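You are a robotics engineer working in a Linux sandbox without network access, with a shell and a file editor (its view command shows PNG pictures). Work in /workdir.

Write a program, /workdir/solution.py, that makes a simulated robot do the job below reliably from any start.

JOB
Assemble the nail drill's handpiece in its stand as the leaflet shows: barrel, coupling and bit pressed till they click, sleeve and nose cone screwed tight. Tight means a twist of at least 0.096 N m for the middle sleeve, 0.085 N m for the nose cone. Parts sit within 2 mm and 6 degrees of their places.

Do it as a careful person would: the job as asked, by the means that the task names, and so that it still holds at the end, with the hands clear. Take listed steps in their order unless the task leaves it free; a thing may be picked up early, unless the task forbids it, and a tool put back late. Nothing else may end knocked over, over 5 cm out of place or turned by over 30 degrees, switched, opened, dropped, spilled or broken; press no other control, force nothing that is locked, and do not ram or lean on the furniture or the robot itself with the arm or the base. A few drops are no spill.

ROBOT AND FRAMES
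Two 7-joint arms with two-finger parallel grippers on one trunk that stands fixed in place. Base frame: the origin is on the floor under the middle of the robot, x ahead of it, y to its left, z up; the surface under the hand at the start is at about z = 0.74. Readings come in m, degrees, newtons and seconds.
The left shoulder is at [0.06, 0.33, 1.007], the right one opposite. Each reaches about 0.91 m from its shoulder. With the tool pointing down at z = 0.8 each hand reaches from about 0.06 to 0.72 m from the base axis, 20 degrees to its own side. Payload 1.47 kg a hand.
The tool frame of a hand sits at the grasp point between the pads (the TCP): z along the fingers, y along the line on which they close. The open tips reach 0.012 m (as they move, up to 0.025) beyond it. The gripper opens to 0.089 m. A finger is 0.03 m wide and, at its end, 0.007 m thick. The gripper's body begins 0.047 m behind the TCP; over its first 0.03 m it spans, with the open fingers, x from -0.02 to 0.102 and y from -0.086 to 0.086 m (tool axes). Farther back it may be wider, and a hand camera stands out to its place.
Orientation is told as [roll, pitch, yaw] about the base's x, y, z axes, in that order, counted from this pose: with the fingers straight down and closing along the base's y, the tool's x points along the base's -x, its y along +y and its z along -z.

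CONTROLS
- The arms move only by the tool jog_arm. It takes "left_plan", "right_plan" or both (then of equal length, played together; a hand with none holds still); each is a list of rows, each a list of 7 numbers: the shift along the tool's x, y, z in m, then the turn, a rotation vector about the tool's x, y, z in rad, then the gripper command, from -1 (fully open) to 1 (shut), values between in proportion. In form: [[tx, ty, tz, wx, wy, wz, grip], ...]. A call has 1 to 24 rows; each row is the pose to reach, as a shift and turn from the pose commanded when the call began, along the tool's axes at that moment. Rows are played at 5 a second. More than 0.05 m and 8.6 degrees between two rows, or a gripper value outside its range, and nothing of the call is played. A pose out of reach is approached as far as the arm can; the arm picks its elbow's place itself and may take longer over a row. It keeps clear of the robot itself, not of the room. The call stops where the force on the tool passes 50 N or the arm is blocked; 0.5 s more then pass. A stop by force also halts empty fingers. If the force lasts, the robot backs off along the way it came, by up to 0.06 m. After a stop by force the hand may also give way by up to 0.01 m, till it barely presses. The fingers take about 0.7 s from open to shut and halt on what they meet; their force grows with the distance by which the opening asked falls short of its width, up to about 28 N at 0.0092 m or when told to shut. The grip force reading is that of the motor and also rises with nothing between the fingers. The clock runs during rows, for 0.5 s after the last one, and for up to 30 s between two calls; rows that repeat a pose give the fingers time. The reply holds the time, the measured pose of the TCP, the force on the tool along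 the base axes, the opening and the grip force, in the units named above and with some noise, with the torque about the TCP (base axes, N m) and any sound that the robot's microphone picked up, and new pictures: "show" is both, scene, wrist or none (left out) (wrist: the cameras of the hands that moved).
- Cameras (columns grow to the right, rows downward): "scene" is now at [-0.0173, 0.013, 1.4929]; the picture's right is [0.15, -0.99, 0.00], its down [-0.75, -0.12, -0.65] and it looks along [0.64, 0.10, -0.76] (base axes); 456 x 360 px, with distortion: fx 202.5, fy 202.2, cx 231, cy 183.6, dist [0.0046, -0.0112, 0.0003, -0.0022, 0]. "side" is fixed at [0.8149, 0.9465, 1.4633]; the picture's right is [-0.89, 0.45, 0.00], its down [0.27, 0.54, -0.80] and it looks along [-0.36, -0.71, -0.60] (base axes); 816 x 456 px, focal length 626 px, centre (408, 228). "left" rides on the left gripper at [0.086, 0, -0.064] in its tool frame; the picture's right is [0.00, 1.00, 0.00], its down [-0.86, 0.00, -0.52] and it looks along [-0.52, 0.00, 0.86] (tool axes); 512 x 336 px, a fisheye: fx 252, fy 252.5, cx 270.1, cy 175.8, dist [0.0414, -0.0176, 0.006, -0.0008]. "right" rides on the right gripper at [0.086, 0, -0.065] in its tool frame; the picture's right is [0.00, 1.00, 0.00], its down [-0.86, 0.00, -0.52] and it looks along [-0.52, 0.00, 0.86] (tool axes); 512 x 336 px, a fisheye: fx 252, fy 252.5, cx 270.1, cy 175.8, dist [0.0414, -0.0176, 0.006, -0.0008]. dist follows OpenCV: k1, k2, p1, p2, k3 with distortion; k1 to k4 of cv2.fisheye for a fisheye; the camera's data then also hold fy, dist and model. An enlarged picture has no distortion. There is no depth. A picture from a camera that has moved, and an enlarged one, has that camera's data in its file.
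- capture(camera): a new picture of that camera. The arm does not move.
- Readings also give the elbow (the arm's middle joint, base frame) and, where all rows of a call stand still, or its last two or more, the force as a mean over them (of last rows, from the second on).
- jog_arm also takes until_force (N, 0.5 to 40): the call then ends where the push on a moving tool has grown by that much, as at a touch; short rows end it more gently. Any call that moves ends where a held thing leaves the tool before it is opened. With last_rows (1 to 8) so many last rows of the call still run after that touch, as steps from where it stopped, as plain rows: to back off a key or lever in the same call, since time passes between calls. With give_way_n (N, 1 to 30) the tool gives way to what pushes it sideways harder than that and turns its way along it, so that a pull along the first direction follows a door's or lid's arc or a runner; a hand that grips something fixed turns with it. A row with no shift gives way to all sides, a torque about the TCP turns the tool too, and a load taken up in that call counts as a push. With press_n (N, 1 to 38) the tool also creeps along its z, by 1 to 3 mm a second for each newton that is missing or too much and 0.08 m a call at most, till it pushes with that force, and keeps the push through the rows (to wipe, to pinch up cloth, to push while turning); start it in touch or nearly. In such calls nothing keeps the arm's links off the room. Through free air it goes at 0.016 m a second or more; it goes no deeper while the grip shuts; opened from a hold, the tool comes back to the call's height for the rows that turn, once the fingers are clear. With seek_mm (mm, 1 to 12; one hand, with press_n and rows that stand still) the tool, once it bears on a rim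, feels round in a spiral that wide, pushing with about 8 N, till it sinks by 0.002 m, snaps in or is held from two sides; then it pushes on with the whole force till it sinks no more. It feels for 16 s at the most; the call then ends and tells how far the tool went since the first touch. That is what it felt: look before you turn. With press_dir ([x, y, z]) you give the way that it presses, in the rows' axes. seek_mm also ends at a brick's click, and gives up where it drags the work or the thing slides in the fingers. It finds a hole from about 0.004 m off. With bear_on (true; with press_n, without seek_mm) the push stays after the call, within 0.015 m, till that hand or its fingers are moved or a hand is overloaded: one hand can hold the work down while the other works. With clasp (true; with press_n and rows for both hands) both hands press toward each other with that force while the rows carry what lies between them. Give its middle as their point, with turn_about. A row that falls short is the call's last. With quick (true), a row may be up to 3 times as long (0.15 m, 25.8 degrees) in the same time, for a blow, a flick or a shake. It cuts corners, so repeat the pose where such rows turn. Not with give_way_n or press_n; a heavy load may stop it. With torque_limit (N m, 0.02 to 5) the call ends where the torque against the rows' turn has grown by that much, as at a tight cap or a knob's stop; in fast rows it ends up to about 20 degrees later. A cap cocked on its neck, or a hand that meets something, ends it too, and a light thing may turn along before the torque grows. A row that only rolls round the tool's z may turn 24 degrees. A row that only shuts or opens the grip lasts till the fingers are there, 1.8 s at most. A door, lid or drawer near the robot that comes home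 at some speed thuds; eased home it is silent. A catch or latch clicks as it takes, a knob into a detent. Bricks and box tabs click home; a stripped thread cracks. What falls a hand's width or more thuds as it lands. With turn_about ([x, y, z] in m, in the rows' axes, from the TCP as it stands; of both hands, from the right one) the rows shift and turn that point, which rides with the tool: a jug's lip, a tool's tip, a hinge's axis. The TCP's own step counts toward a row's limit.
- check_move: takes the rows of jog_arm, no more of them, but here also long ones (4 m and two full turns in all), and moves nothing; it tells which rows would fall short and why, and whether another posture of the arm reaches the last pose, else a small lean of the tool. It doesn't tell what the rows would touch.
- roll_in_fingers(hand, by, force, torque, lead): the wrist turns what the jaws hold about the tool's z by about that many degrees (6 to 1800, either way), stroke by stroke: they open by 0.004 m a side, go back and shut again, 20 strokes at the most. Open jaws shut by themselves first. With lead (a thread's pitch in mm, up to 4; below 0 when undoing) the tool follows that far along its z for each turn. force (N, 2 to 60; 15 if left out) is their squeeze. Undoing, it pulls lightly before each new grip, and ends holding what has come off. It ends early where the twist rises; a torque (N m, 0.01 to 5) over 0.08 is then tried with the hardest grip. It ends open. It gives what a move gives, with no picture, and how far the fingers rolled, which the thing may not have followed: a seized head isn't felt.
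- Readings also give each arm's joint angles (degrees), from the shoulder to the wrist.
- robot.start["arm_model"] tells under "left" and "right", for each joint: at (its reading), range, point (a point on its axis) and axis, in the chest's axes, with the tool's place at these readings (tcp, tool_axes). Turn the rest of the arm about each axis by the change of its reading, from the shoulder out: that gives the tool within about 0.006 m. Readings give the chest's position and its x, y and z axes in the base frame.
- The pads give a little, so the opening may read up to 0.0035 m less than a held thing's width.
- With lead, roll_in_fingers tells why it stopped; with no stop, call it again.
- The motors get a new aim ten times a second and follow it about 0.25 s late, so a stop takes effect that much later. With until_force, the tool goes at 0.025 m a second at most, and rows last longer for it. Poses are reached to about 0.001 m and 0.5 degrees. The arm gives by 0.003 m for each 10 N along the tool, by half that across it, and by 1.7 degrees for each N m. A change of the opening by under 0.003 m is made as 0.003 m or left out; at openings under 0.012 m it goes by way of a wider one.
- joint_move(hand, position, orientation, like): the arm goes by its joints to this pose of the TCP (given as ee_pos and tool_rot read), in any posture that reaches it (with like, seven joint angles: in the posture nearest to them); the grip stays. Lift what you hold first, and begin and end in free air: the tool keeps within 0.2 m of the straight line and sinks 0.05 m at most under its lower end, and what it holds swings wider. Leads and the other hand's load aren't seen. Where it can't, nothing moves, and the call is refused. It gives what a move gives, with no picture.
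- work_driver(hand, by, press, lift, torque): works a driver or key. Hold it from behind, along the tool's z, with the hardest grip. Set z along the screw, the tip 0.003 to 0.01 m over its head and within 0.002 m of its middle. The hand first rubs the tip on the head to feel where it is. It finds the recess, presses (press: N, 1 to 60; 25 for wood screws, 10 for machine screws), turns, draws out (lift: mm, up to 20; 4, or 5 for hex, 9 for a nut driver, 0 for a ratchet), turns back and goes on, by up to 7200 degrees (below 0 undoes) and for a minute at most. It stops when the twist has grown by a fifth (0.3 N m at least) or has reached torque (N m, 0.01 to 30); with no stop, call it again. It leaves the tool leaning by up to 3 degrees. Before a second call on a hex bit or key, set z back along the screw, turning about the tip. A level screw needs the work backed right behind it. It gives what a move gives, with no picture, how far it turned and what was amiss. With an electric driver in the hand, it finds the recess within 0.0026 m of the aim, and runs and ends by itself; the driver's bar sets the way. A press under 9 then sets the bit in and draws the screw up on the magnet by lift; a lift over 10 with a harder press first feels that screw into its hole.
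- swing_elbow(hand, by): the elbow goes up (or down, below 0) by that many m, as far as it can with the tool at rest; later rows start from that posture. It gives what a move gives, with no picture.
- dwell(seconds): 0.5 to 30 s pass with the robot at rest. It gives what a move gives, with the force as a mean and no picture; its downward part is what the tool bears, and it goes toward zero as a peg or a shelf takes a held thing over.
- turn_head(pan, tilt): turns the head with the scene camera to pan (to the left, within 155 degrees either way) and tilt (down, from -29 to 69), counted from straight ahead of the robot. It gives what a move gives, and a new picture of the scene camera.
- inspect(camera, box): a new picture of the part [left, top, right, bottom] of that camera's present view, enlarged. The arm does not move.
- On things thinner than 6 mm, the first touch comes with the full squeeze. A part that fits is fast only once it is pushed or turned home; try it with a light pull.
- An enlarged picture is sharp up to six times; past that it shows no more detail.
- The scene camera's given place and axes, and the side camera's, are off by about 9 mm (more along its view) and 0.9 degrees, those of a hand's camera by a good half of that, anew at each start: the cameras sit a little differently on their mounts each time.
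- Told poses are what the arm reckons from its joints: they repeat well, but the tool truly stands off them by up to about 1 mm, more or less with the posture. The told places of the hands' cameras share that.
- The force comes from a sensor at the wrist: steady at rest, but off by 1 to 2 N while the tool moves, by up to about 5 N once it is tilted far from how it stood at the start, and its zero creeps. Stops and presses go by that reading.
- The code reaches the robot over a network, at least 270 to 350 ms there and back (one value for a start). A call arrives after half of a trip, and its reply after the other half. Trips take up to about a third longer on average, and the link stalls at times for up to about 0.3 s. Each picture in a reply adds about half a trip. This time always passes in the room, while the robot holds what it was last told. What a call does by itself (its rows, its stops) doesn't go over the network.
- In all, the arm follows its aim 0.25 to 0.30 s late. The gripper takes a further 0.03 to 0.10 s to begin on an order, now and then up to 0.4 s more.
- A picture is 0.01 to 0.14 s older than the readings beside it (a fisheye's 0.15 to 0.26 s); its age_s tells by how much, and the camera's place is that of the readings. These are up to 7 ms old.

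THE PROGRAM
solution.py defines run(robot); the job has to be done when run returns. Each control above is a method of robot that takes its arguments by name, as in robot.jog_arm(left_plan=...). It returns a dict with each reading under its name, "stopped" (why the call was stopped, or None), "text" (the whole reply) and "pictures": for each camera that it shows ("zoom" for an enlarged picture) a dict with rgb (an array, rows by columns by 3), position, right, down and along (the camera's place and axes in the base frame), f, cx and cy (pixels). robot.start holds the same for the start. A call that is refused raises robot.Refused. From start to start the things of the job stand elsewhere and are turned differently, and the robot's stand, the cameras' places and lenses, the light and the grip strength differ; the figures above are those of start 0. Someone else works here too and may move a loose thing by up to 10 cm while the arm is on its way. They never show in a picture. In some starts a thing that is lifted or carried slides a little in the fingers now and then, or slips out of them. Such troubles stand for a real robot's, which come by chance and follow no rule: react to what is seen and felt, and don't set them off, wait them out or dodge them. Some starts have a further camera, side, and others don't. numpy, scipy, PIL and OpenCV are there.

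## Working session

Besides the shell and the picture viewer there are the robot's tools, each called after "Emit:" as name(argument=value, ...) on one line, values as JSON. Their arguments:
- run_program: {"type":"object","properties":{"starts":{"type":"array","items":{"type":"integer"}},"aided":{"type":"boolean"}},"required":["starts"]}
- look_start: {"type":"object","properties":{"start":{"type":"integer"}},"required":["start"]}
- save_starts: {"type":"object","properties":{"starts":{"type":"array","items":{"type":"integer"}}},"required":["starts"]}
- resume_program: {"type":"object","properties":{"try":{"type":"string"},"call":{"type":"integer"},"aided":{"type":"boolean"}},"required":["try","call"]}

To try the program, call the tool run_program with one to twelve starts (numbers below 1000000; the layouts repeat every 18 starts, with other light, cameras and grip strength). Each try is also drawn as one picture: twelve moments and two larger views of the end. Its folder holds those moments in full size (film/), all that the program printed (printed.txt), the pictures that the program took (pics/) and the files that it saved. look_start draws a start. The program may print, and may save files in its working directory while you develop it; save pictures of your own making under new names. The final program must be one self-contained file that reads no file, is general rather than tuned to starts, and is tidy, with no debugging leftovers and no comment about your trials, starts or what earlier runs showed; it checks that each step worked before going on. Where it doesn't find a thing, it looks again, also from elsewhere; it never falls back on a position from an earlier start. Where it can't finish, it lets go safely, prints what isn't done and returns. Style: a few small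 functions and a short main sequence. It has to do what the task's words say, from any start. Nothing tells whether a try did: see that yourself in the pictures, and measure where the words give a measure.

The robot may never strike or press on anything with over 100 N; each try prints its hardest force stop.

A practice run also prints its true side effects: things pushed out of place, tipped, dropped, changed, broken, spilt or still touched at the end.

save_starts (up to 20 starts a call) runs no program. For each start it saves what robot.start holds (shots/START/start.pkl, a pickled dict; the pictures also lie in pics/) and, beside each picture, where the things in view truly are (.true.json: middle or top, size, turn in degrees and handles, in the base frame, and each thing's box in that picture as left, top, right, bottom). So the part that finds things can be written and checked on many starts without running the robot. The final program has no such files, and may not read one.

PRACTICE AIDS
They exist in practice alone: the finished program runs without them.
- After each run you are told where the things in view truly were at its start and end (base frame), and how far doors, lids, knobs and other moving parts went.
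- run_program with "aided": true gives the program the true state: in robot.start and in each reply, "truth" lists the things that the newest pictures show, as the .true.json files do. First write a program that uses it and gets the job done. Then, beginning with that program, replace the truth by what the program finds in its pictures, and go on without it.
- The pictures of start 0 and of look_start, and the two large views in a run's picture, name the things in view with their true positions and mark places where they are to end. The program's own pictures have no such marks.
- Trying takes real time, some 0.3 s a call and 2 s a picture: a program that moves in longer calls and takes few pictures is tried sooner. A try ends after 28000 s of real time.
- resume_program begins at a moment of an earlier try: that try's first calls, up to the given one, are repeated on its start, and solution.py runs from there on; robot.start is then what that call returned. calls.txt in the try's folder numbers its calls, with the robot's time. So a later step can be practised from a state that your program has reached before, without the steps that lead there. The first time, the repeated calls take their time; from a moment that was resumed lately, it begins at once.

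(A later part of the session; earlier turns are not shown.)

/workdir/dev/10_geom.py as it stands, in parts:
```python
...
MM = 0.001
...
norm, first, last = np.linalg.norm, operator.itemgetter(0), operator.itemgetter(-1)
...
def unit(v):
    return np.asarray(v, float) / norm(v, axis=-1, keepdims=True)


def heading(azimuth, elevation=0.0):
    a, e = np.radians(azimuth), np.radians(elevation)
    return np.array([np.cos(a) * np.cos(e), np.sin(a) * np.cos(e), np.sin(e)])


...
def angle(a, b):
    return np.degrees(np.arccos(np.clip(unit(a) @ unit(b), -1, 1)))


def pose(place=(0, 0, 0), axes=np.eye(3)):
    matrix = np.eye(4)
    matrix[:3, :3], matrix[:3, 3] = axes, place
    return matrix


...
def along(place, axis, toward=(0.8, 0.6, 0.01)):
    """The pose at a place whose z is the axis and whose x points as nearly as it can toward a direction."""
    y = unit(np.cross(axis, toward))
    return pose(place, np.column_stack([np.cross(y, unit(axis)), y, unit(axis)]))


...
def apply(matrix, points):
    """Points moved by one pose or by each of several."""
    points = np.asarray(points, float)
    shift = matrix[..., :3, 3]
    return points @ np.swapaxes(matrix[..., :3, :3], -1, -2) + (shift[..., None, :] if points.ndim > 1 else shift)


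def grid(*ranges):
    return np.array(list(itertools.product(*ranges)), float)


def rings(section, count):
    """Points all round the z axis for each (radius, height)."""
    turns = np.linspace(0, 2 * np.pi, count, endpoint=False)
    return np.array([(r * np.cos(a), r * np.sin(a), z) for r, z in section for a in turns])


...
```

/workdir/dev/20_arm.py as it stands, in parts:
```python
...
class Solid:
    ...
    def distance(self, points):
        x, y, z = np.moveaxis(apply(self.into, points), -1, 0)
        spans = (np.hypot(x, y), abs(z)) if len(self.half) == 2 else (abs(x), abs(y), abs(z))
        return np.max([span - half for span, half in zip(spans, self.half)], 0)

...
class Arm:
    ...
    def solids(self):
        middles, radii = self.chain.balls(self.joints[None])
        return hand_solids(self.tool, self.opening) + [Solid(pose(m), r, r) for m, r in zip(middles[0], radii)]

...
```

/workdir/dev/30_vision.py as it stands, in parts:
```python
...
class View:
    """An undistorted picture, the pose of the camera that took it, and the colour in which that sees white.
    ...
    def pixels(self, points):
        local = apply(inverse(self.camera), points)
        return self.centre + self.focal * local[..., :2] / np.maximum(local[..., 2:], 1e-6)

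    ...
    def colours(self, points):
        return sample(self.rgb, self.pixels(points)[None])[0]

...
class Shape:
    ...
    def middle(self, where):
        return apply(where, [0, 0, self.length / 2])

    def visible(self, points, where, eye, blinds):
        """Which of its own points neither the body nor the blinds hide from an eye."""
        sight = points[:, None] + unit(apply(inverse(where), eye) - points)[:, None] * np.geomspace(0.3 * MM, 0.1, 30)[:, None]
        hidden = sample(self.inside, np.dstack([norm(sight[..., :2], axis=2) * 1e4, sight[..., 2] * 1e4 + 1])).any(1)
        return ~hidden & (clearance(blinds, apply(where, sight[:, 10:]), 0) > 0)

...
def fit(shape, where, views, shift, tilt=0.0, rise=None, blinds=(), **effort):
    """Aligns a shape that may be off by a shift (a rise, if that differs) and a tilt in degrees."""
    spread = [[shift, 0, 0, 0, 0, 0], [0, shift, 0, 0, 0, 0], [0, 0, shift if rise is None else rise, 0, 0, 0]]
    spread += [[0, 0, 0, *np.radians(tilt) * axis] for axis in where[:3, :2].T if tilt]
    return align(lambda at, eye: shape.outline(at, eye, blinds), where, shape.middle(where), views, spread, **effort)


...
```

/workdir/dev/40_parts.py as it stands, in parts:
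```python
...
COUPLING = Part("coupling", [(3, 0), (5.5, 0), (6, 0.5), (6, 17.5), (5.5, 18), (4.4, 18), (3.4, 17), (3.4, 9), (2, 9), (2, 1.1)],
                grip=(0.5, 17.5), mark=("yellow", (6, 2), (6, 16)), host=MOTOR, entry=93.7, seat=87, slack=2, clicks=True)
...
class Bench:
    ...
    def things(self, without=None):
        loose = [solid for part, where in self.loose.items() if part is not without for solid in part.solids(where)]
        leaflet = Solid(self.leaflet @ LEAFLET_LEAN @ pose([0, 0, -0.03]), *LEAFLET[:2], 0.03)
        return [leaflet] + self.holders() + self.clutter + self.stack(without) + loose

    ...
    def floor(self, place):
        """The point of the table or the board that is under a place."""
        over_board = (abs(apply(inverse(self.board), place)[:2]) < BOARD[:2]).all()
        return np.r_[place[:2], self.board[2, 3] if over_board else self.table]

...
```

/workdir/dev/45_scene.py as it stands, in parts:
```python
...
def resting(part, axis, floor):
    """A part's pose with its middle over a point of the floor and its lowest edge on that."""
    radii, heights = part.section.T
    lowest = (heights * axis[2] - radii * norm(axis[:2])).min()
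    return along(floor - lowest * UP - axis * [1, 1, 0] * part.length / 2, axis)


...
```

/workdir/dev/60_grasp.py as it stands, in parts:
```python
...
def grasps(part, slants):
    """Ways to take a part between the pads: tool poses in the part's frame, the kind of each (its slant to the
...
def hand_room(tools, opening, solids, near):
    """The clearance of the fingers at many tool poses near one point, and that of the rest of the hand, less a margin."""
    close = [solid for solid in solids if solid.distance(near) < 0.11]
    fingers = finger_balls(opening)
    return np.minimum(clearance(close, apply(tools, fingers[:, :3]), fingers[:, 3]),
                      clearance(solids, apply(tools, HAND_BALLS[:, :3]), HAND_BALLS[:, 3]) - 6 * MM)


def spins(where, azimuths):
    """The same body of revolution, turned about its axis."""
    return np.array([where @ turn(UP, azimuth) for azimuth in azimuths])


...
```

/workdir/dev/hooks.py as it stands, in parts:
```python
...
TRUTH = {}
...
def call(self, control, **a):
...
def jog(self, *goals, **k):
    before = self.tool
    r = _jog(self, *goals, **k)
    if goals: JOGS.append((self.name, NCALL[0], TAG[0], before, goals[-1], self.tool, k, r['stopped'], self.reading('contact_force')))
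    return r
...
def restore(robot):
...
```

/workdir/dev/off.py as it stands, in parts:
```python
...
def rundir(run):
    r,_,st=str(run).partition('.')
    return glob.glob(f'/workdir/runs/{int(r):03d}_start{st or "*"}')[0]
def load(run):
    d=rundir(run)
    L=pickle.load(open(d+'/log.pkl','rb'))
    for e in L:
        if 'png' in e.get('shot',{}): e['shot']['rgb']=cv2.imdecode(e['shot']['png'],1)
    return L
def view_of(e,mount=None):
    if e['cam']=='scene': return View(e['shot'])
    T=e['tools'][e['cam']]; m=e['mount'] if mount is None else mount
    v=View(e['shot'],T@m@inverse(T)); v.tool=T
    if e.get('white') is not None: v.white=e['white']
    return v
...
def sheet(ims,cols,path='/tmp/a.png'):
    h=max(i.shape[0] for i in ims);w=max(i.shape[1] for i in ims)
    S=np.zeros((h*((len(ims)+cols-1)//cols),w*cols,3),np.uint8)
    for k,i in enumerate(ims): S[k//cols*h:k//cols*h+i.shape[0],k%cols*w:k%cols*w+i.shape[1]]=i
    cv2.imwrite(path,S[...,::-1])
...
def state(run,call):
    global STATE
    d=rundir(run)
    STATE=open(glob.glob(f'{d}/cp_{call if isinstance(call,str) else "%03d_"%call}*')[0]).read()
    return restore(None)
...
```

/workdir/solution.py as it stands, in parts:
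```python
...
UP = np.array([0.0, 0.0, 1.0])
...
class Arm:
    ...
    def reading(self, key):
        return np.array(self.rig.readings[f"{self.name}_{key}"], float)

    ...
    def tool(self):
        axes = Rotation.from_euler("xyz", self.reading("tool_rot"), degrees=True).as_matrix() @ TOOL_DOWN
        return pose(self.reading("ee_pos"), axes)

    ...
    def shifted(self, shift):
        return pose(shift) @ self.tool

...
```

```bash
cd /workdir && cat > res.sh <<'E'
#!/bin/bash
# res.sh run start checkpoint expfile
D=runs/$(printf %03d $1)_start$2; echo "STATE = '$(cat $D/cp_$(printf %03d $3)_*)'" > /tmp/state.py
cat dev/[1-8][0-9]_*.py dev/hooks.py /tmp/state.py "${@:4}" > solution.py; basename $D
E
cat > /tmp/exp.py <<'E'
def run(robot):
    rig, bench, _ = restore(robot); arm = rig.left; arm.asked = 0.0
    T0 = arm.tool
    def tell(label, r):
        t = TRUTH['shaft coupling']; m = TRUTH['drill motor']
        print(label, 't', r['time'], ((arm.tool - T0)[:3, 3] * 1e3 + [0, 0, 98.3]).round(1), arm.reading('contact_force'), arm.opening, t['centre'], t['tilt'], m['centre'], m['tilt'],
              [l[:260] for l in r['text'].split('\n') if not l.startswith(('left_', 'right_', 'chest', 'head', 'time', 'left joints', 'right joints'))])
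    tell('touch', arm.jog(arm.shifted(-0.01 * UP), pace=0.0016, until_force=4))
    down = (arm.tool[:3, :3].T @ -UP).tolist()
    tell('seek', arm.jog(hold=2, press_n=12, press_dir=down, seek_mm=2))
    tell('press20', arm.jog(hold=8, press_n=20, press_dir=down))
    tell('press30', arm.jog(hold=8, press_n=30, press_dir=down))
    tell('press38', arm.jog(hold=8, press_n=38, press_dir=down))
    tell('open', arm.jog(opening=0.02, hold=1))
    tell('away', arm.jog(arm.shifted(0.04 * UP), pace=0.012))
E
./res.sh 18 5 209 /tmp/exp.py
```

```text
018_start5
```

Emit:
resume_program(try="018_start5", call=235, aided=true)

```text
start 5: the program ran to its end; ended at 560 s after 7 calls; force stops 0; side effects: none; picture: runs/019_start5/film.png
truly, at the start (base frame, m): handpiece stand middle [0.618, 0.033, 0.772], turned 17.0 degrees; drill motor middle [0.548, 0.19, 0.783], turned 145.0 degrees; ball bearing middle [0.643, -0.099, 0.76], turned -89.0 degrees; chuck spindle middle [0.643, -0.164, 0.777], turned -90.0 degrees; lock ring middle [0.639, -0.276, 0.758], turned 98.0 degrees; handpiece barrel middle [0.79, 0.264, 0.753], turned -10.0 degrees; shaft coupling middle [0.588, -0.075, 0.755], turned 174.0 degrees; middle sleeve middle [0.679, 0.172, 0.763], turned -73.0 degrees; nose cone middle [0.572, -0.169, 0.763], turned 165.0 degrees; carbide barrel bit middle [0.559, -0.199, 0.769], turned -89.0 degrees; handpiece lesson board middle [0.592, 0.001, 0.755], turned -90.0 degrees; pink t-shirt middle [0.699, -0.417, 0.784], its own corners (two of the hem, then the upper outer ends) [[0.605, -0.425, 0.743], [0.709, -0.399, 0.742], [0.618, -0.546, 0.752], [0.63, -0.358, 0.741]], the middle of its top edge [0.809, -0.449, 0.745], 12%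 lying open; leaflet middle [0.849, 0.012, 0.873], turned -90.0 degrees
truly, at the end (base frame, m): handpiece stand middle [0.618, 0.033, 0.772], turned 17.0 degrees; drill motor middle [0.617, 0.032, 0.814], turned 133.0 degrees; ball bearing middle [0.643, -0.099, 0.76], turned -89.0 degrees; chuck spindle middle [0.643, -0.164, 0.777], turned -90.0 degrees; lock ring middle [0.639, -0.276, 0.758], turned 98.0 degrees; handpiece barrel middle [0.618, 0.033, 0.797], turned 91.0 degrees; shaft coupling middle [0.616, 0.033, 0.852], turned 117.0 degrees; middle sleeve middle [0.679, 0.172, 0.763], turned -73.0 degrees; nose cone middle [0.572, -0.169, 0.763], turned 165.0 degrees; carbide barrel bit middle [0.559, -0.2, 0.769], turned -89.0 degrees; handpiece lesson board middle [0.593, 0.001, 0.755], turned -90.0 degrees; leaflet middle [0.849, 0.012, 0.873], turned -90.0 degrees; pink t-shirt middle [0.699, -0.417, 0.784], its own corners (two of the hem, then the upper outer ends) [[0.605, -0.425, 0.743], [0.709, -0.399, 0.742], [0.618, -0.546, 0.752], [0.63, -0.358, 0.741]], the middle of its top edge [0.809, -0.449, 0.745], 12% lying open
touch t 531.1 [ 1.1 -0.3 94.7] [0.4 1.1 0.7] 0.0112 [0.617, 0.032, 0.856] 1 [0.618, 0.033, 0.814] 0 ["stopped in row 6 (left hand): the force on the tool changed by as much as was asked; the commanded pose now lies on the row's line, as far along as the tool got"]
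seek t 548.5 [ 0.1  0.  92.5] [1.3 0.3 8.5] 0.0112 [0.616, 0.032, 0.854] 2 [0.617, 0.033, 0.813] 1 ['the left tool went since the first touch: [-0.001, -0.0001, -0.0015]']
press20 t 551.2 [ 1.6 -0.5 90.7] [-1.1  3.1 19.8] 0.0112 [0.618, 0.032, 0.852] 3 [0.618, 0.032, 0.813] 1 []
press30 t 553.8 [ 1.8  0.1 85.1] [-6.4  6.  30.6] 0.0112 [0.618, 0.032, 0.852] 13 [0.619, 0.032, 0.813] 3 []
press38 t 556.4 [ 2.  -0.2 84.8] [-8.4  8.  37.8] 0.0112 [0.619, 0.031, 0.851] 12 [0.619, 0.032, 0.813] 3 []
open t 557.8 [ 3.4 -0.2 84.8] [-5.8  7.3 36.8] 0.0207 [0.618, 0.031, 0.852] 13 [0.618, 0.031, 0.813] 3 []
away t 559.5 [ -1.3   0.  100.1] [0.4 0.6 0.6] 0.0203 [0.616, 0.033, 0.852] 15 [0.617, 0.032, 0.814] 1 []
```

```bash
cd /workdir && for f in runs/01[2-6]_start*/out.txt; do echo $f; sed -n '/done motor/,/done coupling/p' $f | grep "lowered\|pushed\|measured\|snap\|truth coupling\|grasp \(l\|r\)" | cut -c1-110 | head -24; done; cat > /tmp/q3.py <<'E'
exec(open('/workdir/dev/off.py').read())
ims=[]
for r,ns in (('18.5',(69,369,373)),('18.4',(85,)),('18.0',(67,)),('18.2',(374,))):
    L=load(r)
    for e in L:
        if e['n'] in ns:
            v=view_of(e); c=v.pixels(np.array(e['truth']['shaft coupling']['centre'])).astype(int); im=v.rgb.astype(np.uint8)
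            im=np.pad(im,((100,100),(100,100),(0,0)))[c[1]+20:c[1]+180,c[0]+20:c[0]+180]; ims.append(cv2.resize(im,None,fx=2.5,fy=2.5,interpolation=cv2.INTER_CUBIC))
sheet(ims,3)
E
rm -f /tmp/a.png; python3 /tmp/q3.py
```

```text
runs/012_start1/out.txt
runs/013_start1/out.txt
runs/014_start18/out.txt
runs/014_start20/out.txt
runs/014_start21/out.txt
runs/014_start22/out.txt
runs/014_start23/out.txt
runs/014_start24/out.txt
runs/015_start0/out.txt
runs/015_start1/out.txt
runs/015_start10/out.txt
runs/015_start11/out.txt
runs/015_start12/out.txt
runs/015_start7/out.txt
runs/015_start8/out.txt
runs/015_start9/out.txt
runs/016_start1/out.txt
 584   grasp right 0.021 [[0.156, -0.988, 0.0], [-0.003, 0.022, 0.021]] staged
 609    truth coupling [0.73, 0.013, 0.746] yaw 35.0 tilt 90 [0.739, 0.753]
 637   grasp right 0.021 [[0.163, -0.987, 0.0], [-0.004, 0.022, 0.021]] staged
 707   grasp left 0.021 [[-0.034, -0.999, 0.0], [0.001, 0.022, 0.021]] direct
 775   lowered to 91.4797 [-0.6, -0.1, 7.5]
 783   pushed to 89.8039 [-0.3, -0.1, 16.5]
 789   measured [0.424, 0.0663, 92.7804] tilt 1.9765 0.4878
 789    truth coupling [0.664, -0.072, 0.853] yaw -103.0 tilt 1 [0.844, 0.862]
 866   #323 jog_arm heard: snap
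 876   measured [-0.0969, 0.9567, 87.2899] tilt 1.6278 0.5117
 876    truth coupling [0.663, -0.071, 0.848] yaw -104.0 tilt 1 [0.839, 0.857]
runs/016_start3/out.txt
 802   grasp left 0.021 [[-0.432, 0.902, 0.0], [0.01, -0.02, 0.021]] direct
 895   lowered to 93.0303 [0.2, 0.0, 0.3]
 927   lowered to 95.312 [0.0, 0.1, 0.8]
 949   lowered to 94.4237 [0.1, -0.1, -0.2]
 971   lowered to 94.9183 [0.1, 0.2, 0.5]
 975    truth coupling [0.594, 0.091, 0.863] yaw 153.0 tilt 0 [0.854, 0.872]
1700    truth coupling [0.341, 0.42, 0.978] yaw 90.0 tilt 90 [0.969, 0.986]
1751   grasp left 0.021 [[-0.017, 1.0, 0.0], [0.0, -0.022, 0.021]] direct
1843   lowered to 93.1349 [0.5, -0.2, 0.1]
1875   lowered to 95.5462 [0.5, -0.1, 0.3]
1907   lowered to 95.1051 [0.4, -0.3, -0.1]
1930   lowered to 94.8222 [0.5, -0.4, -0.6]
1934    truth coupling [0.596, 0.092, 0.863] yaw 151.0 tilt 1 [0.854, 0.872]
2973    truth coupling [0.341, 0.42, 0.978] yaw 90.0 tilt 90 [0.97, 0.986]
3020   grasp left 0.021 [[-0.431, 0.885, -0.174], [0.01, -0.02, 0.02]] direct
3087   lowered to 95.2953 [0.3, -0.7, -0.4]
3110   lowered to 95.2399 [0.2, -1.0, 0.7]
3134   lowered to 95.0589 [0.4, -0.9, -0.3]
3159   lowered to 94.4506 [-0.1, -0.7, -0.1]
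3162    truth coupling [0.596, 0.089, 0.862] yaw 148.0 tilt 1 [0.853, 0.871]
3210   grasp left 0.021 [[-0.016, 1.0, 0.0], [0.0, -0.022, 0.021]] direct
3285   lowered to 94.221 [0.3, -0.5, 0.6]
3307   lowered to 94.1729 [1.0, -0.6, 0.1]
3336   lowered to 94.0972 [-0.1, -0.4, -0.6]
```

View /tmp/a.png

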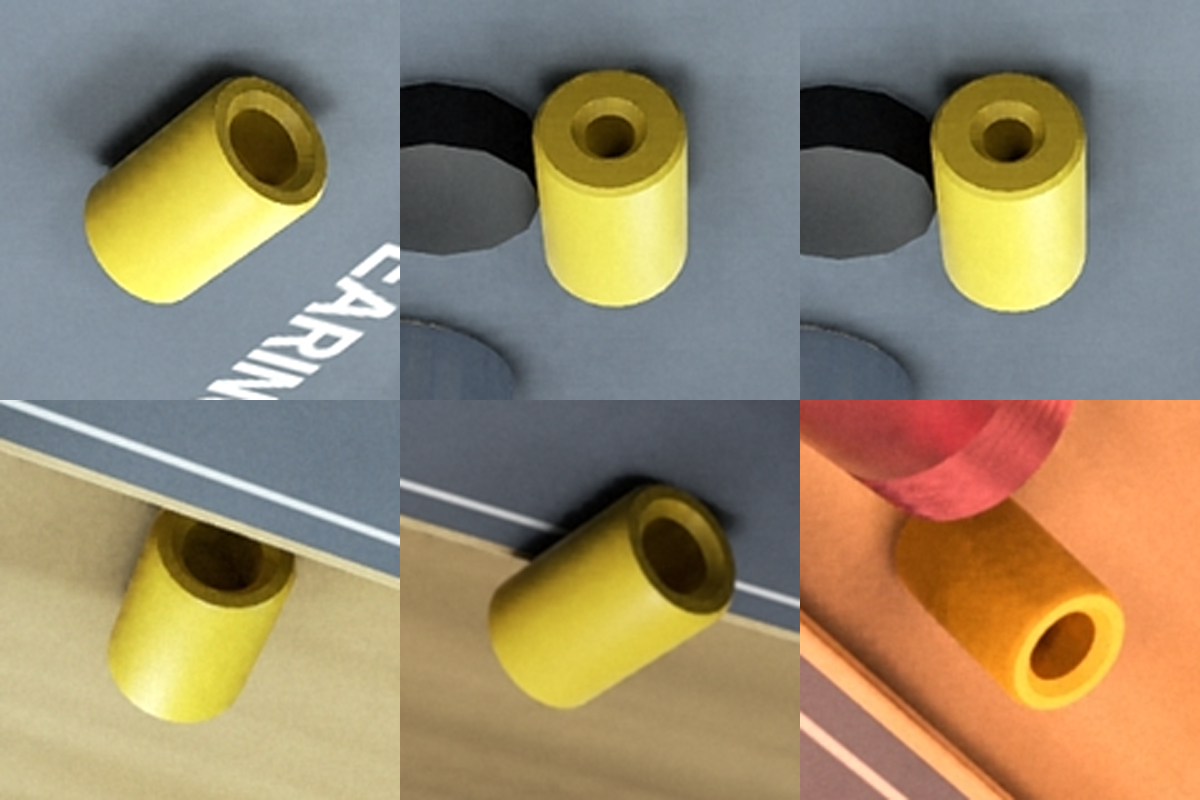

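```bash
cd /workdir && cat > /tmp/exp.py <<'E'
def run(robot):
    rig, bench, _ = restore(robot); arm = rig.left; arm.asked = 0.0
    arm.jog(arm.shifted(0.03 * UP), pace=0.005)
    R = arm.tool[:3, :3].copy(); out = []
    def step(d, n=1, hold=0, **k):
        rows = [[*(R.T @ np.multiply(d, MM) * min(i + 1, n) / n), 0, 0, 0, 1] for i in range(n + hold)]
        rig.call('jog_arm', left_plan=rows, **k)
        step.cmd = step.cmd + d
        e = (arm.tool - T0)[:3, 3] * 1e3 - step.cmd
        out.append(' '.join('%.1f' % x for x in e))
    def flush(label): print(label, '|'.join(out)); out.clear()
    T0 = arm.tool; step.cmd = np.zeros(3)
    for i in range(5): step([0, 0, 0])
    flush('hold')
    for i in range(12): step([0, 0, -1.0])
    flush('down1')
    for i in range(4): step([0, 0, 0], hold=4)
    flush('longhold')
    for i in range(4): step([0, 0, -3.0], 2)
    flush('down3')
    for i in range(4): step([0, 0, 6.0], 3)
    flush('up6')
    for i in range(6): step([0, 0, -4.0], 3, until_force=7)
    flush('down4 uf')
    for i in range(8): step([0.25, 0, 0])
    flush('x.25')
    for i in range(8): step([0, 0.25, 0])
    flush('y.25')
    for i in range(8): step([-0.25, -0.25, 0])
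    flush('-xy.25')
    print(np.degrees(arm.joints))
E
./res.sh 18 5 209 /tmp/exp.py
```

```text
018_start5
```

Emit:
resume_program(try="018_start5", call=235)

```text
start 5: the program ran to its end; ended at 600 s after 60 calls; force stops 0; side effects: drill coupling is still touched; picture: runs/020_start5/film.png
truly, at the start (base frame, m): handpiece stand middle [0.618, 0.033, 0.772], turned 17.0 degrees; drill motor middle [0.548, 0.19, 0.783], turned 145.0 degrees; ball bearing middle [0.643, -0.099, 0.76], turned -89.0 degrees; chuck spindle middle [0.643, -0.164, 0.777], turned -90.0 degrees; lock ring middle [0.639, -0.276, 0.758], turned 98.0 degrees; handpiece barrel middle [0.79, 0.264, 0.753], turned -10.0 degrees; shaft coupling middle [0.588, -0.075, 0.755], turned 174.0 degrees; middle sleeve middle [0.679, 0.172, 0.763], turned -73.0 degrees; nose cone middle [0.572, -0.169, 0.763], turned 165.0 degrees; carbide barrel bit middle [0.559, -0.199, 0.769], turned -89.0 degrees; handpiece lesson board middle [0.592, 0.001, 0.755], turned -90.0 degrees; pink t-shirt middle [0.699, -0.417, 0.784], its own corners (two of the hem, then the upper outer ends) [[0.605, -0.425, 0.743], [0.709, -0.399, 0.742], [0.618, -0.546, 0.752], [0.63, -0.358, 0.741]], the middle of its top edge [0.809, -0.449, 0.745], 12% lying open; leaflet middle [0.849, 0.012, 0.873], turned -90.0 degrees
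truly, at the end (base frame, m): handpiece stand middle [0.618, 0.033, 0.772], turned 17.0 degrees; drill motor middle [0.617, 0.033, 0.814], turned 128.0 degrees; ball bearing middle [0.643, -0.099, 0.76], turned -89.0 degrees; chuck spindle middle [0.643, -0.164, 0.777], turned -90.0 degrees; lock ring middle [0.639, -0.276, 0.758], turned 98.0 degrees; handpiece barrel middle [0.618, 0.033, 0.797], turned 91.0 degrees; shaft coupling middle [0.616, 0.033, 0.865], turned 111.0 degrees; middle sleeve middle [0.679, 0.172, 0.763], turned -73.0 degrees; nose cone middle [0.572, -0.169, 0.763], turned 165.0 degrees; carbide barrel bit middle [0.559, -0.199, 0.769], turned -89.0 degrees; handpiece lesson board middle [0.592, 0.001, 0.755], turned -90.0 degrees; leaflet middle [0.849, 0.012, 0.873], turned -90.0 degrees; pink t-shirt middle [0.699, -0.417, 0.784], its own corners (two of the hem, then the upper outer ends) [[0.605, -0.425, 0.743], [0.709, -0.399, 0.742], [0.618, -0.546, 0.752], [0.63, -0.358, 0.741]], the middle of its top edge [0.809, -0.449, 0.745], 12% lying open
hold 0.2 0.2 -0.2|0.2 0.2 -0.1|0.2 0.2 -0.2|0.2 0.2 -0.1|0.2 0.2 -0.2
down1 0.0 0.2 -0.3|0.1 0.2 -0.4|0.3 0.4 -0.2|0.1 0.2 -0.5|0.2 0.3 0.5|0.1 0.2 -0.2|0.1 0.3 -0.2|0.3 0.1 -0.3|0.3 0.3 -0.2|0.0 0.2 -0.6|0.3 0.2 -0.5|0.1 0.0 0.1
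longhold 0.2 0.1 -0.2|0.2 0.1 -0.2|0.2 0.1 -0.2|0.2 0.1 -0.2
down3 0.3 0.3 0.3|0.4 0.1 0.3|0.8 0.3 0.3|0.4 1.0 -0.4
up6 0.4 1.1 -0.1|0.3 0.3 -0.3|0.7 0.4 0.2|0.4 0.4 -0.1
down4 uf 0.6 0.5 -0.2|0.6 0.5 -0.2|0.4 0.6 -0.5|0.5 0.4 -0.2|0.7 0.1 0.2|0.6 0.2 0.3
x.25 0.2 0.2 0.6|1.0 0.1 0.2|0.6 0.1 0.2|0.4 0.1 0.2|1.2 0.2 -0.8|0.9 0.2 -0.7|0.6 0.2 -0.8|0.4 0.2 -0.8
y.25 1.5 0.8 -0.6|1.4 0.3 -0.4|1.4 0.1 -0.5|1.3 0.9 -0.6|1.3 0.6 -0.6|1.3 0.4 -0.6|1.3 0.1 -0.6|1.4 1.4 -0.5
-xy.25 0.3 1.3 -0.4|0.8 0.5 -0.4|1.0 1.0 -0.5|1.3 1.1 -0.5|0.5 1.1 -0.4|1.1 0.2 -0.1|1.2 0.6 -0.1|0.4 0.7 -0.6
[ -1.   25.3  20.2 130.5 148.9  56.8   5.1]
```

```bash
cd /workdir && grep "    press\|over \(left\|right\)\|snap" runs/018_start0/out.txt | cut -c1-90 | awk '{$1="";print}' | tr -d ' ' | tr '\n' ' '; echo; sed -n '/done lock ring/,$p' runs/018_start0/out.txt | grep -v "calib\|survey\|register\|    press\|truth stand" | cut -c1-130
```

```text
overleft[0.8378,-0.9392,-0.1649]0.2891-12.3 press[-0.3598,-0.0032,3.7252][-0.2,-0.2,0.2] press[0.1402,0.0968,0.9252][-0.2,-0.1,0.0] press[0.4402,0.1968,-0.4748][-1.7,0.7,3.8] press[0.8402,-0.0032,-0.2748][-1.8,1.1,8.1] press[1.0402,0.0968,-0.2748][-2.1,0.6,12.8] press[1.7402,0.2968,-0.4748][-3.7,1.3,16.6] press[1.6402,0.4968,-0.8748][-2.4,1.4,19.8] press[1.8402,0.7968,-1.3748][-3.3,1.8,23.8] #165jog_armheard:snap press[-0.4598,1.5968,-9.1748][-3.5,2.0,18.6] overleft[-0.6206,-0.1023,-1.0838]0.4547-11.8 press[-0.4013,0.4599,3.5475][0.2,0.1,-0.1] press[-0.2013,0.2599,0.5475][0.1,0.1,0.1] press[0.3987,0.3599,0.0475][0.3,0.2,3.9] press[1.0987,-0.0401,0.0475][-0.9,0.6,8.8] press[1.2987,0.1599,-0.0525][-1.3,0.4,12.4] press[1.7987,0.0599,-0.3525][-2.8,0.9,16.1] press[1.9987,0.0599,-1.0525][-2.8,1.1,19.9] #250jog_armheard:snap press[1.6987,-0.1401,-5.3525][-2.1,1.3,19.0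] overleft[0.3081,0.1574,-0.4025]0.4293-11.6 overleft[0.4795,0.2144,-0.2509]0.3907-12.2 #489jog_armheard:snap 
1299 == checkpoint 388 done lock ring t 945.5
1300   plan left 0 inf
1301   plan right 0 inf
1302   plan left 6 4.9317
1303   plan right 6 3.9825
1303   grasp right 0.034 [[0.494, -0.711, 0.5], [-0.011, 0.016, 0.002]] staged
1312   last look 0.592 [-0.6627, 0.3627, 0.1988] 0.7313
1346   at grasp [-0.5228, -0.1386, 0.3241] [-0.4, 0.1, 0.4] None
1372   closed 0.0248 28.1 [-0.3, 0.3, 1.0]
1482   lifted 0.0248 [-0.5, -0.2, -0.1]
1513   #404 jog_arm stopped in row 21 (right hand): the force on the tool changed by as much as was asked; the commanded pose now 
1513   put down [-0.2648, 1.1082, 0.4865] [-0.4, 0.3, 0.8]
1524   examine right [0.4415, -0.0086, 0.7555] nose cone 0.4115
1531     #414 found nose cone 0.47 alt 0.07 flip 0.16 err 0.9 tilt 106/107 [0.436, -0.011, 0.752] [-0.95, 0.09, -0.29]
1532   plan left 0 4.7788
1533   plan right 0 4.9001
1533   grasp left 0.034 [[0.244, 0.97, 0.0], [-0.005, -0.02, 0.017]] direct
1544   last look 0.5052 [-0.5582, 0.4096, -0.7755] 0.1958
1548   at grasp [0.0693, 0.3893, -0.4042] [0.6, -0.1, -0.9] None
1550   closed 0.0248 28.4 [0.6, 0.0, -0.8]
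1557   lifted 0.0248 [0.4, -0.1, -0.9]
1608   held [-0.0376, -0.911, 0.348] tilt 0.1825 score [0.3, 0.3, 0.3, 0.29] off [0.6169, -1.1724]
1614   poised [-0.5214, 0.1771, 158.3304] [0.4, 0.8, -0.6]
1627   #441 jog_arm stopped in row 23 (left hand): the force on the tool changed by as much as was asked; the commanded pose now l
1627   lowered to [0.6364, -0.433, 129.1709] [1.1, 1.1, -0.2]
1627    truth nose cone [0.653, 0.15, 0.896] yaw 168.0 tilt 0 [0.881, 0.91]
1634   measured [0.6329, 0.3257, 128.959] tilt 0.446 0.3828
1634    truth nose cone [0.653, 0.15, 0.896] yaw 168.0 tilt 0 [0.881, 0.91]
1656   over left [0.4795, 0.2144, -0.2509] 0.3907 -12.2
1835   #458 roll_in_fingers fingers rolled: 900.0 | strokes: 7
1835     rolled [-0.6014, 1.1432, -1.681] [0.1, -0.2, -0.9]
1957   #459 roll_in_fingers fingers rolled: 523.0 | strokes: 6 | stopped: the twist at the wrist rose to the torque asked for
1957     rolled [-1.1014, 1.3432, -3.581] [0.2, 0.2, -0.4]
1966   measured [0.0614, -0.0436, 125.0965] tilt 0.4909 0.3825
1966    truth nose cone [0.652, 0.151, 0.892] yaw 171.0 tilt 0 [0.877, 0.906]
1966 == checkpoint 465 done nose cone t 1207.1
1968   plan left 0 2.7822
1969   plan right 0 3.0395
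1969   grasp left 0.0154 [[0.195, -0.17, -0.966], [-0.004, 0.004, 0.045]] direct
1980   last look 0.4184 [-0.9063, 1.1949, -0.0747] 1.6715
1984   at grasp [0.0072, 0.0389, -0.3354] [0.7, 0.3, -1.0] None
1988   closed 0.0064 27.9 [0.7, 0.4, -0.9]
1996   lifted 0.0064 [0.4, 0.2, -1.2]
2054   held [1.3385, -1.5381, -1.0829] tilt 0.5892 score [0.56, 0.56, 0.56, 0.56] off [-0.2124, -2.078]
2066   poised [-0.1555, -0.1337, 159.0707] [0.6, 0.2, -0.9]
2079   #488 jog_arm stopped in row 13 (left hand): the force on the tool changed by as much as was asked; the commanded pose now l
2079   lowered to [1.1654, -0.3425, 145.2968] [0.0, 0.6, 0.0]
2079    truth bit [0.652, 0.15, 0.918] yaw -94.0 tilt 1 [0.898, 0.939]
2089   #489 jog_arm heard: snap
2089   pushed to 141.3517 [-0.3, 0.4, 6.2]
2096   measured [0.6346, 0.4247, 141.5137] tilt 1.1893 0.4196
2096    truth bit [0.653, 0.15, 0.914] yaw -94.0 tilt 1 [0.894, 0.934]
2096 == checkpoint 492 done bit t 1265.3
```

```bash
cd /workdir && cat > /tmp/exp.py <<'E'
def run(robot):
    rig, bench, _ = restore(robot); arm = rig.left; arm.asked = 0.0
    T0 = pose([0.00056, 0.00062, 0]) @ arm.tool
    def st():
        t = TRUTH['shaft coupling']
        return '%s f%s z%.1f t%d' % (((arm.tool - T0)[:3, 3] * 1e3 + [0, 0, 98.3]).round(1), arm.reading('contact_force'), (t['centre'][2] + sum(t['foot_top_z'])) / 3 * 1e3 - 761, t['tilt'])
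    for off in ((1, 0), (-1, 0.6), (0, -1.2), (0.3, 1.2)):
        for kind in 'ACB':
            arm.jog(arm.shifted(0.006 * UP), pace=0.003)
            arm.jog(pose([off[0] * MM, off[1] * MM, 0]) @ T0)
            arm.jog(arm.shifted(-0.01 * UP), pace=0.0016, until_force=4); a = st()
            down = (arm.tool[:3, :3].T @ -UP).tolist()
            if kind == 'B': arm.jog(hold=2, press_n=10, press_dir=down, seek_mm=2)
            else:
                ring = [arm.shifted(1.4 * MM * min(1, (23 - k) / 8, (k + 1) / 2) * heading(45 * k)) for k in range(24)]
                arm.jog(*ring, press_n=4 if kind == 'A' else 9, press_dir=down)
            b = st()
            arm.jog(arm.shifted(-0.01 * UP), pace=0.0012, until_force=12)
            print(off, kind, a, '|', b, '|', st())
E
./res.sh 18 5 209 /tmp/exp.py
```

```text
018_start5
```

Emit:
resume_program(try="018_start5", call=235, aided=true)

```text
start 5: the program ran to its end; ended at 729 s after 60 calls; force stops 0; side effects: drill coupling is still touched; picture: runs/021_start5/film.png
truly, at the start (base frame, m): handpiece stand middle [0.618, 0.033, 0.772], turned 17.0 degrees; drill motor middle [0.548, 0.19, 0.783], turned 145.0 degrees; ball bearing middle [0.643, -0.099, 0.76], turned -89.0 degrees; chuck spindle middle [0.643, -0.164, 0.777], turned -90.0 degrees; lock ring middle [0.639, -0.276, 0.758], turned 98.0 degrees; handpiece barrel middle [0.79, 0.264, 0.753], turned -10.0 degrees; shaft coupling middle [0.588, -0.075, 0.755], turned 174.0 degrees; middle sleeve middle [0.679, 0.172, 0.763], turned -73.0 degrees; nose cone middle [0.572, -0.169, 0.763], turned 165.0 degrees; carbide barrel bit middle [0.559, -0.199, 0.769], turned -89.0 degrees; handpiece lesson board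 middle [0.592, 0.001, 0.755], turned -90.0 degrees; pink t-shirt middle [0.699, -0.417, 0.784], its own corners (two of the hem, then the upper outer ends) [[0.605, -0.425, 0.743], [0.709, -0.399, 0.742], [0.618, -0.546, 0.752], [0.63, -0.358, 0.741]], the middle of its top edge [0.809, -0.449, 0.745], 12% lying open; leaflet middle [0.849, 0.012, 0.873], turned -90.0 degrees
truly, at the end (base frame, m): handpiece stand middle [0.618, 0.032, 0.772], turned 17.0 degrees; drill motor middle [0.619, 0.032, 0.814], turned 130.0 degrees; ball bearing middle [0.643, -0.099, 0.76], turned -88.0 degrees; chuck spindle middle [0.643, -0.164, 0.777], turned -90.0 degrees; lock ring middle [0.64, -0.276, 0.758], turned 98.0 degrees; handpiece barrel middle [0.619, 0.032, 0.797], turned 91.0 degrees; shaft coupling middle [0.619, 0.032, 0.853], turned 111.0 degrees; middle sleeve middle [0.679, 0.171, 0.763], turned -73.0 degrees; nose cone middle [0.573, -0.169, 0.763], turned 165.0 degrees; carbide barrel bit middle [0.559, -0.2, 0.769], turned -88.0 degrees; handpiece lesson board middle [0.593, 0.001, 0.755], turned -90.0 degrees; leaflet middle [0.849, 0.012, 0.873], turned -90.0 degrees; pink t-shirt middle [0.699, -0.417, 0.784], its own corners (two of the hem, then the upper outer ends) [[0.605, -0.425, 0.743], [0.709, -0.399, 0.742], [0.618, -0.546, 0.752], [0.63, -0.358, 0.741]], the middle of its top edge [0.809, -0.449, 0.745], 12% lying open
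(1, 0) A [ 1.6 -0.7 94.8] f[0.1 0.9 1.4] z95.0 t1 | [ 1.5 -0.1 94.2] f[0.7 0.9 3.5] z94.0 t1 | [ 2.1  0.3 92.7] f[0.5 0.7 2.1] z93.0 t2
(1, 0) C [ 2.  -0.4 94.6] f[0.2 0.9 0.8] z95.0 t1 | [ 3.3 -0.8 93.1] f[0.5 0.8 7.7] z93.0 t2 | [ 3.1 -0.9 93.4] f[-0.2  1.3  3.3] z93.7 t2
(1, 0) B [ 2.1 -1.2 94.7] f[0.8 0.3 1. ] z95.0 t1 | [ 3.  -1.5 92.6] f[0.  2.1 8.8] z93.0 t2 | [ 2.2 -1.  91.9] f[0.2 1.7 1.3] z92.0 t1
(-1, 0.6) A [-0.2 -0.  91.2] f[0.6 0.3 3.1] z93.0 t2 | [-0.5  1.1 90.5] f[1.5 0.5 3.8] z92.3 t2 | [ 0.5  0.3 90.3] f[1.2 1.1 2.6] z92.0 t3
(-1, 0.6) C [-0.7  1.5 92.9] f[0.7 0.5 1.3] z94.0 t1 | [ 0.3  0.6 91.2] f[0.1 0.8 9.7] z93.0 t2 | [ 2.  -0.4 88.9] f[-2.4  2.2 19.8] z91.3 t3
(-1, 0.6) B [-1.7  1.9 90.6] f[ 2.9 -0.4  0.5] z92.0 t2 | [-2.   1.8 89.4] f[2.8 1.2 7.2] z91.3 t12 | [-1.4  1.2 88.8] f[0.1 1.  1.7] z91.7 t13
(0, -1.2) A [ 0.6 -1.5 93.9] f[0.3 0.7 2.5] z96.7 t13 | [ 0.3 -1.4 93.8] f[0.5 0.9 4. ] z96.7 t13 | [ 0.7 -1.4 93.6] f[0.3 1.3 3.2] z96.7 t14
(0, -1.2) C [ 0.5 -1.4 94.1] f[0.4 0.3 1.1] z96.7 t13 | [ 1.4 -1.6 93.6] f[-1.3  2.3  9.6] z96.3 t14 | [ 1.8 -1.8 93.2] f[-0.4  1.   2.1] z96.7 t12
(0, -1.2) B [-0.6 -1.4 93.6] f[0.5 0.5 1.2] z96.0 t10 | [ 2.9  1.6 89.6] f[-2.8  1.7  8.7] z93.0 t11 | [ 2.9  1.8 90.1] f[-1.1  1.8  3.9] z93.7 t11
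(0.3, 1.2) A [ 0.2  0.5 92.6] f[1.1 0.2 1.4] z95.0 t9 | [ 0.4  0.8 91.7] f[0.6 0.  3.5] z94.0 t9 | [ 1.1  0.6 90.4] f[0.9 0.5 2.4] z93.0 t10
(0.3, 1.2) C [ 0.9  0.9 91.8] f[0.7 0.1 1.4] z94.3 t9 | [ 1.7  0.3 90.1] f[-0.6  0.5  9.3] z93.0 t10 | [ 2.   0.8 88.4] f[-1.6  1.2  2.3] z91.7 t11
(0.3, 1.2) B [ 1.3  0.5 91.6] f[0.8 0.5 1.4] z94.0 t10 | [ 1.8  0.3 89.5] f[-1.7  0.   9.4] z93.0 t11 | [ 1.8  0.8 88.4] f[1.2 0.1 1.8] z91.7 t11
```

```bash
cd /workdir; cat > /tmp/q4.py <<'E'
exec(open('/workdir/dev/off.py').read())
rig,bench,_=state('18.5','*done_motor')
bench.loose[COUPLING]=resting(COUPLING,unit([0.53,-0.85,0]),bench.floor(np.array([0.5693,-0.121,0])))
w=bench.loose[COUPLING]; print(COUPLING.middle(w))
for s in bench.things(COUPLING):
    d=s.distance(COUPLING.middle(w))
    if d<0.04: print(s.where[:3,3]-COUPLING.middle(w),s.half,d)
rel,kinds,costs=grasps(COUPLING,(45,60,75,90,105,120,135))
best=[]
for spin in spins(along(w[:3,3],w[:3,2],UP+[0.01,0,0]),range(0,360,10)):
    t=spin@rel
    r=hand_room(t,0.016,bench.solids(COUPLING),w[:3,3]); r[t[:,2,2]>-0.25]=-1
    best.append(r.max()*1e3)
print(np.round(best,1))
L=load('18.2')
for e in L:
    if e['n'] in (347,374) :
        v=view_of(e); c=np.array(e['truth']['shaft coupling']['centre'])
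        pts=apply(pose(c-[0,0,0.009]),rings(MM*np.linspace((6,2),(6,16),5),24)); seen=COUPLING.visible(pts-(c-[0,0,0.009]),pose(c-[0,0,0.009]),v.eye,[])
        rgb=(v.colours(pts)[seen]+5)/v.white; print(e['n'],'white',v.white,'r/g',np.percentile(rgb[:,0]/rgb[:,1],[10,50,90]),'g/b',np.percentile(rgb[:,1]/rgb[:,2],[10,50,90]),'median',np.median(v.rgb.reshape(-1,3),0))
for e in L:
    if e['tag']=='calib':
        v=view_of(e); b=np.array(e['truth']['handpiece stand']['centre'])-[0,0,0.02]
        print(e['cam'],np.median(v.colours(b+rings([(0.035,0.015),(0.045,0.015)],40)),0),end='; ')
E
python3 /tmp/q4.py
```

```text
[ 0.5693 -0.121   0.7549]
[-0.0111 -0.0098 -0.0032] (0.0085, 0.00275) 0.00633115042381672
[ 0.003  -0.0479  0.0083] (np.float64(0.0125), np.float64(0.01425)) 0.03550768044510208
[-1000.  -1000.  -1000.  -1000.  -1000.  -1000.  -1000.  -1000.  -1000.  -1000.  -1000.    -22.9   -13.8    -5.8    -4.3    -2.5    -0.7     0.     -0.6    -2.6    -3.8    -4.4    -5.3    -5.6
   -11.7   -18.  -1000.  -1000.  -1000.  -1000.  -1000.  -1000.  -1000.  -1000.  -1000.  -1000. ]
347 white [1.2401 0.9324 0.7696] r/g [1.1042 1.3214 1.4517] g/b [1.264  3.9096 5.2479] median [210. 136.  94.]
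374 white [1.2401 0.9324 0.7696] r/g [1.2221 1.3794 1.4821] g/b [1.3262 3.9016 5.2673] median [233. 139. 100.]
left [254.4629 185.374  153.2061]; left [254.1875 190.7466 157.6138]; left [254.0674 201.6104 165.8906]; left [254.2881 182.002  149.9141]; left [254.2588 191.6196 157.7383]; right [224.3291 222.0625 218.2188]; right [197.4639 194.8076 196.5308]; right [213.8125 210.7798 214.4233]; right [223.4517 222.1602 218.2944]; right [238.9766 236.9531 232.9424]; 
```

```bash
cd /workdir && cat > /tmp/q5.py <<'E'
exec(open('/workdir/dev/off.py').read())
for r in ['15.%d'%i for i in (0,1,7,8,9,10,11,12)]+['16.3','18.0','18.2','18.4','18.5']:
    L=pickle.load(open(rundir(r)+'/log.pkl','rb')); out={}
    for e in L:
        if e['tag']=='calib' and e['n']<60:
            e['shot']['rgb']=cv2.imdecode(e['shot']['png'],1)
            v=View(e['shot']); t=e['truth']
            if 'handpiece stand' not in t: continue
            b=np.array(t['handpiece stand']['centre'])-[0,0,0.02]; B=np.array(t['handpiece lesson board']['centre'])*[1,1,0]+[0,0,0.749]
            w=np.median(v.colours(b+rings([(0.035,0.015),(0.045,0.015)],40)),0)
            P=B+grid(np.arange(-0.09,0.091,0.01),np.arange(-0.2,0.21,0.01),[0]); c=v.colours(P); c=c[(c.min(1)>0)&(norm(P-b,axis=1)>0.07)]
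            out.setdefault(e['cam'],[]).append((w,np.median(c,0),np.median(unit(c),0)))
    for k,o in out.items():
        w,c,u=np.median(o,0); q=u/unit(w); print(r,k[0],w.round(),c.round(),(q/q[1]).round(2),end=' | ')
    print()
E
python3 /tmp/q5.py
```

```text
15.0 l [197. 196. 195.] [100. 108. 120.] [0.93 1.   1.12] | 15.0 r [186. 182. 181.] [ 92.  98. 110.] [0.92 1.   1.12] | 

15.7 l [213. 218. 224.] [109. 122. 144.] [0.92 1.   1.13] | 15.7 r [196. 205. 210.] [101. 116. 136.] [0.92 1.   1.13] | 
15.8 l [194. 193. 189.] [ 96. 102. 111.] [0.94 1.   1.11] | 15.8 r [211. 202. 198.] [107. 109. 118.] [0.94 1.   1.11] | 
15.9 l [204. 199. 202.] [100. 106. 124.] [0.92 1.   1.15] | 15.9 r [176. 175. 179.] [ 95. 103. 117.] [0.92 1.   1.1 ] | 
15.10 l [222. 226. 227.] [121. 132. 148.] [0.94 1.   1.11] | 15.10 r [188. 185. 183.] [100. 105. 116.] [0.94 1.   1.1 ] | 
15.11 l [225. 216. 213.] [116. 118. 130.] [0.94 1.   1.11] | 15.11 r [193. 198. 202.] [ 95. 102. 116.] [0.95 1.   1.11] | 
15.12 l [226. 226. 224.] [120. 126. 142.] [0.93 1.   1.14] | 15.12 r [223. 216. 217.] [119. 124. 142.] [0.93 1.   1.14] | 
16.3 l [190. 191. 200.] [ 93. 103. 123.] [0.92 1.   1.14] | 16.3 r [201. 209. 218.] [ 98. 112. 140.] [0.91 1.   1.15] | 
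18.0 l [203. 202. 200.] [109. 117. 126.] [0.93 1.   1.12] | 18.0 r [189. 186. 184.] [ 92.  98. 111.] [0.93 1.   1.13] | 
18.2 l [254. 191. 157.] [145. 105.  96.] [1.02 1.   1.12] | 18.2 r [222. 221. 217.] [127. 132. 144.] [0.95 1.   1.11] | 
18.4 l [207. 217. 217.] [103. 117. 130.] [0.91 1.   1.11] | 18.4 r [194. 206. 211.] [105. 122. 139.] [0.91 1.   1.11] | 
18.5 l [214. 219. 225.] [118. 129. 144.] [0.93 1.   1.08] | 18.5 r [227. 235. 236.] [118. 131. 144.] [0.93 1.   1.08] | 
```

```bash
cd /workdir && cat > /tmp/q6.py <<'E'
exec(open('/workdir/dev/off.py').read())
def ends(where, view):
    out=[]
    for z,sign in ((COUPLING.length,1),(0,-1)):
        facing = sign * unit(view.eye - where[:3,3]) @ where[:3,2]
        if facing>0.15:
            inner,outer=(np.median(view.colours(apply(where,rings([(r*MM,z)],24))).sum(1)) for r in (2.7,5))
            out.append('%+d f%.2f r%.2f'%(sign,facing,inner/outer))
    return out
ims=[]
for r in ['15.%d'%i for i in (0,7,8,9,10,11,12)]+['16.1','16.3','18.0','18.2','18.4','18.5']:
    L=pickle.load(open(rundir(r)+'/log.pkl','rb')); n=0
    for a,b in zip(L,L[1:]):
        t=b['truth'].get('shaft coupling')
        if b['tag']=='second' and a['tag']=='examine' and t and norm(b['note']['place']-t['centre'])<0.025 and n<2:
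            n+=1
            for e in (a,b): e['shot']['rgb']=cv2.imdecode(e['shot']['png'],1)
            V=[view_of(a),view_of(b)]; c=np.array(t['centre'])
            axes=[UP] if t['tilt']<30 or t['tilt']>150 else [heading(x) for x in range(0,360,20)]
            res=[fit(COUPLING,along(c-0.009*ax,ax),V,0.001,8,rounds=15) for ax in axes]
            w,s=max(res,key=last); w,s=fit(COUPLING,w,V,0.0005,2,rounds=18)
            print(r,b['n'],round(s,2),ends(w,V[0]),ends(w,V[1]))
            for v in V:
                u=v.pixels(COUPLING.middle(w)).astype(int); k=int(0.016*v.focal/norm(c-v.eye))
                im=np.pad(v.rgb.astype(np.uint8),((100,100),(100,100),(0,0)))[u[1]+100-k:u[1]+100+k,u[0]+100-k:u[0]+100+k]; ims.append(cv2.resize(im,(130,130)))
sheet(ims,10)
E
rm -f /tmp/a.png; python3 /tmp/q6.py
```

```text
Traceback (most recent call last):
  File "/tmp/q6.py", line 15, in <module>
    if b['tag']=='second' and a['tag']=='examine' and t and norm(b['note']['place']-t['centre'])<0.025 and n<2:
                                                                 ~^^^^^^^^
KeyError: 'note'
```

View /tmp/a.png

```text
The path /tmp/a.png does not exist. Please provide a valid path.
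```

```bash
cd /workdir && python3 - <<'E'
s=open('/tmp/q6.py').read()
s=s.replace("norm(b['note']['place']-t['centre'])<0.025","angle(t['centre']-np.array(b['shot']['position']),b['shot']['along'])<4")
open('/tmp/q6.py','w').write(s)
E
python3 /tmp/q6.py
```

```text
18.5 341 0.52 [] ['-1 f0.92 r0.83']
```

View /tmp/a.png

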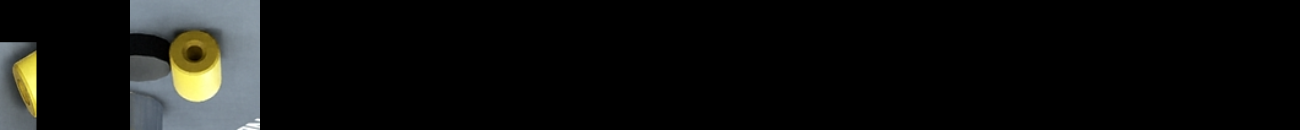

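```bash
cd /workdir && python3 - <<'E'
s=open('/tmp/q6.py').read()
s=s.replace("angle(t['centre']-np.array(b['shot']['position']),b['shot']['along'])<4","centred(b,t)")
s=s.replace("ims=[]","""def centred(b,t):
    b['shot']['rgb']=cv2.imdecode(b['shot']['png'],1); v=view_of(b); u=v.pixels(np.array(t['centre']))/v.rgb.shape[0]; del b['shot']['rgb']
    return norm(u-0.5)<0.2
ims=[]""")
open('/tmp/q6.py','w').write(s)
E
rm -f /tmp/a.png; python3 /tmp/q6.py
```

```text
15.0 70 0.49 ['-1 f0.20 r1.06'] ['+1 f0.69 r0.60']
15.7 89 0.52 ['-1 f0.37 r0.90'] ['+1 f0.77 r0.37']
15.8 74 0.48 ['-1 f0.31 r0.82'] ['+1 f0.86 r0.52']
15.9 87 0.61 [] ['+1 f0.83 r0.56']
15.10 79 0.54 ['-1 f0.25 r0.91'] ['+1 f0.64 r0.58']
15.11 101 0.44 ['-1 f0.37 r0.85'] ['+1 f0.85 r0.46']
15.12 89 0.66 [] ['+1 f0.83 r0.49']
15.12 107 0.66 ['-1 f0.32 r0.95'] ['+1 f0.83 r0.48']
16.1 55 0.56 ['+1 f0.56 r0.67'] ['-1 f0.76 r0.90']
16.1 240 0.64 ['-1 f0.16 r0.84'] ['-1 f0.39 r0.72']
16.3 94 0.52 ['-1 f0.51 r0.87'] ['+1 f0.74 r0.46']
16.3 533 0.52 ['-1 f0.44 r0.86'] ['+1 f0.74 r0.46']
18.0 67 0.5 ['-1 f0.21 r0.96'] ['+1 f0.69 r0.59']
18.2 108 0.44 ['+1 f0.88 r0.52'] ['+1 f0.53 r0.74']
18.2 347 0.44 ['+1 f0.87 r0.55'] ['+1 f0.53 r0.75']
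18.4 85 0.46 ['+1 f0.36 r0.89'] ['-1 f0.81 r0.42']
18.5 69 0.68 [] ['+1 f0.71 r0.58']
18.5 369 0.57 [] ['-1 f0.83 r0.77']
```

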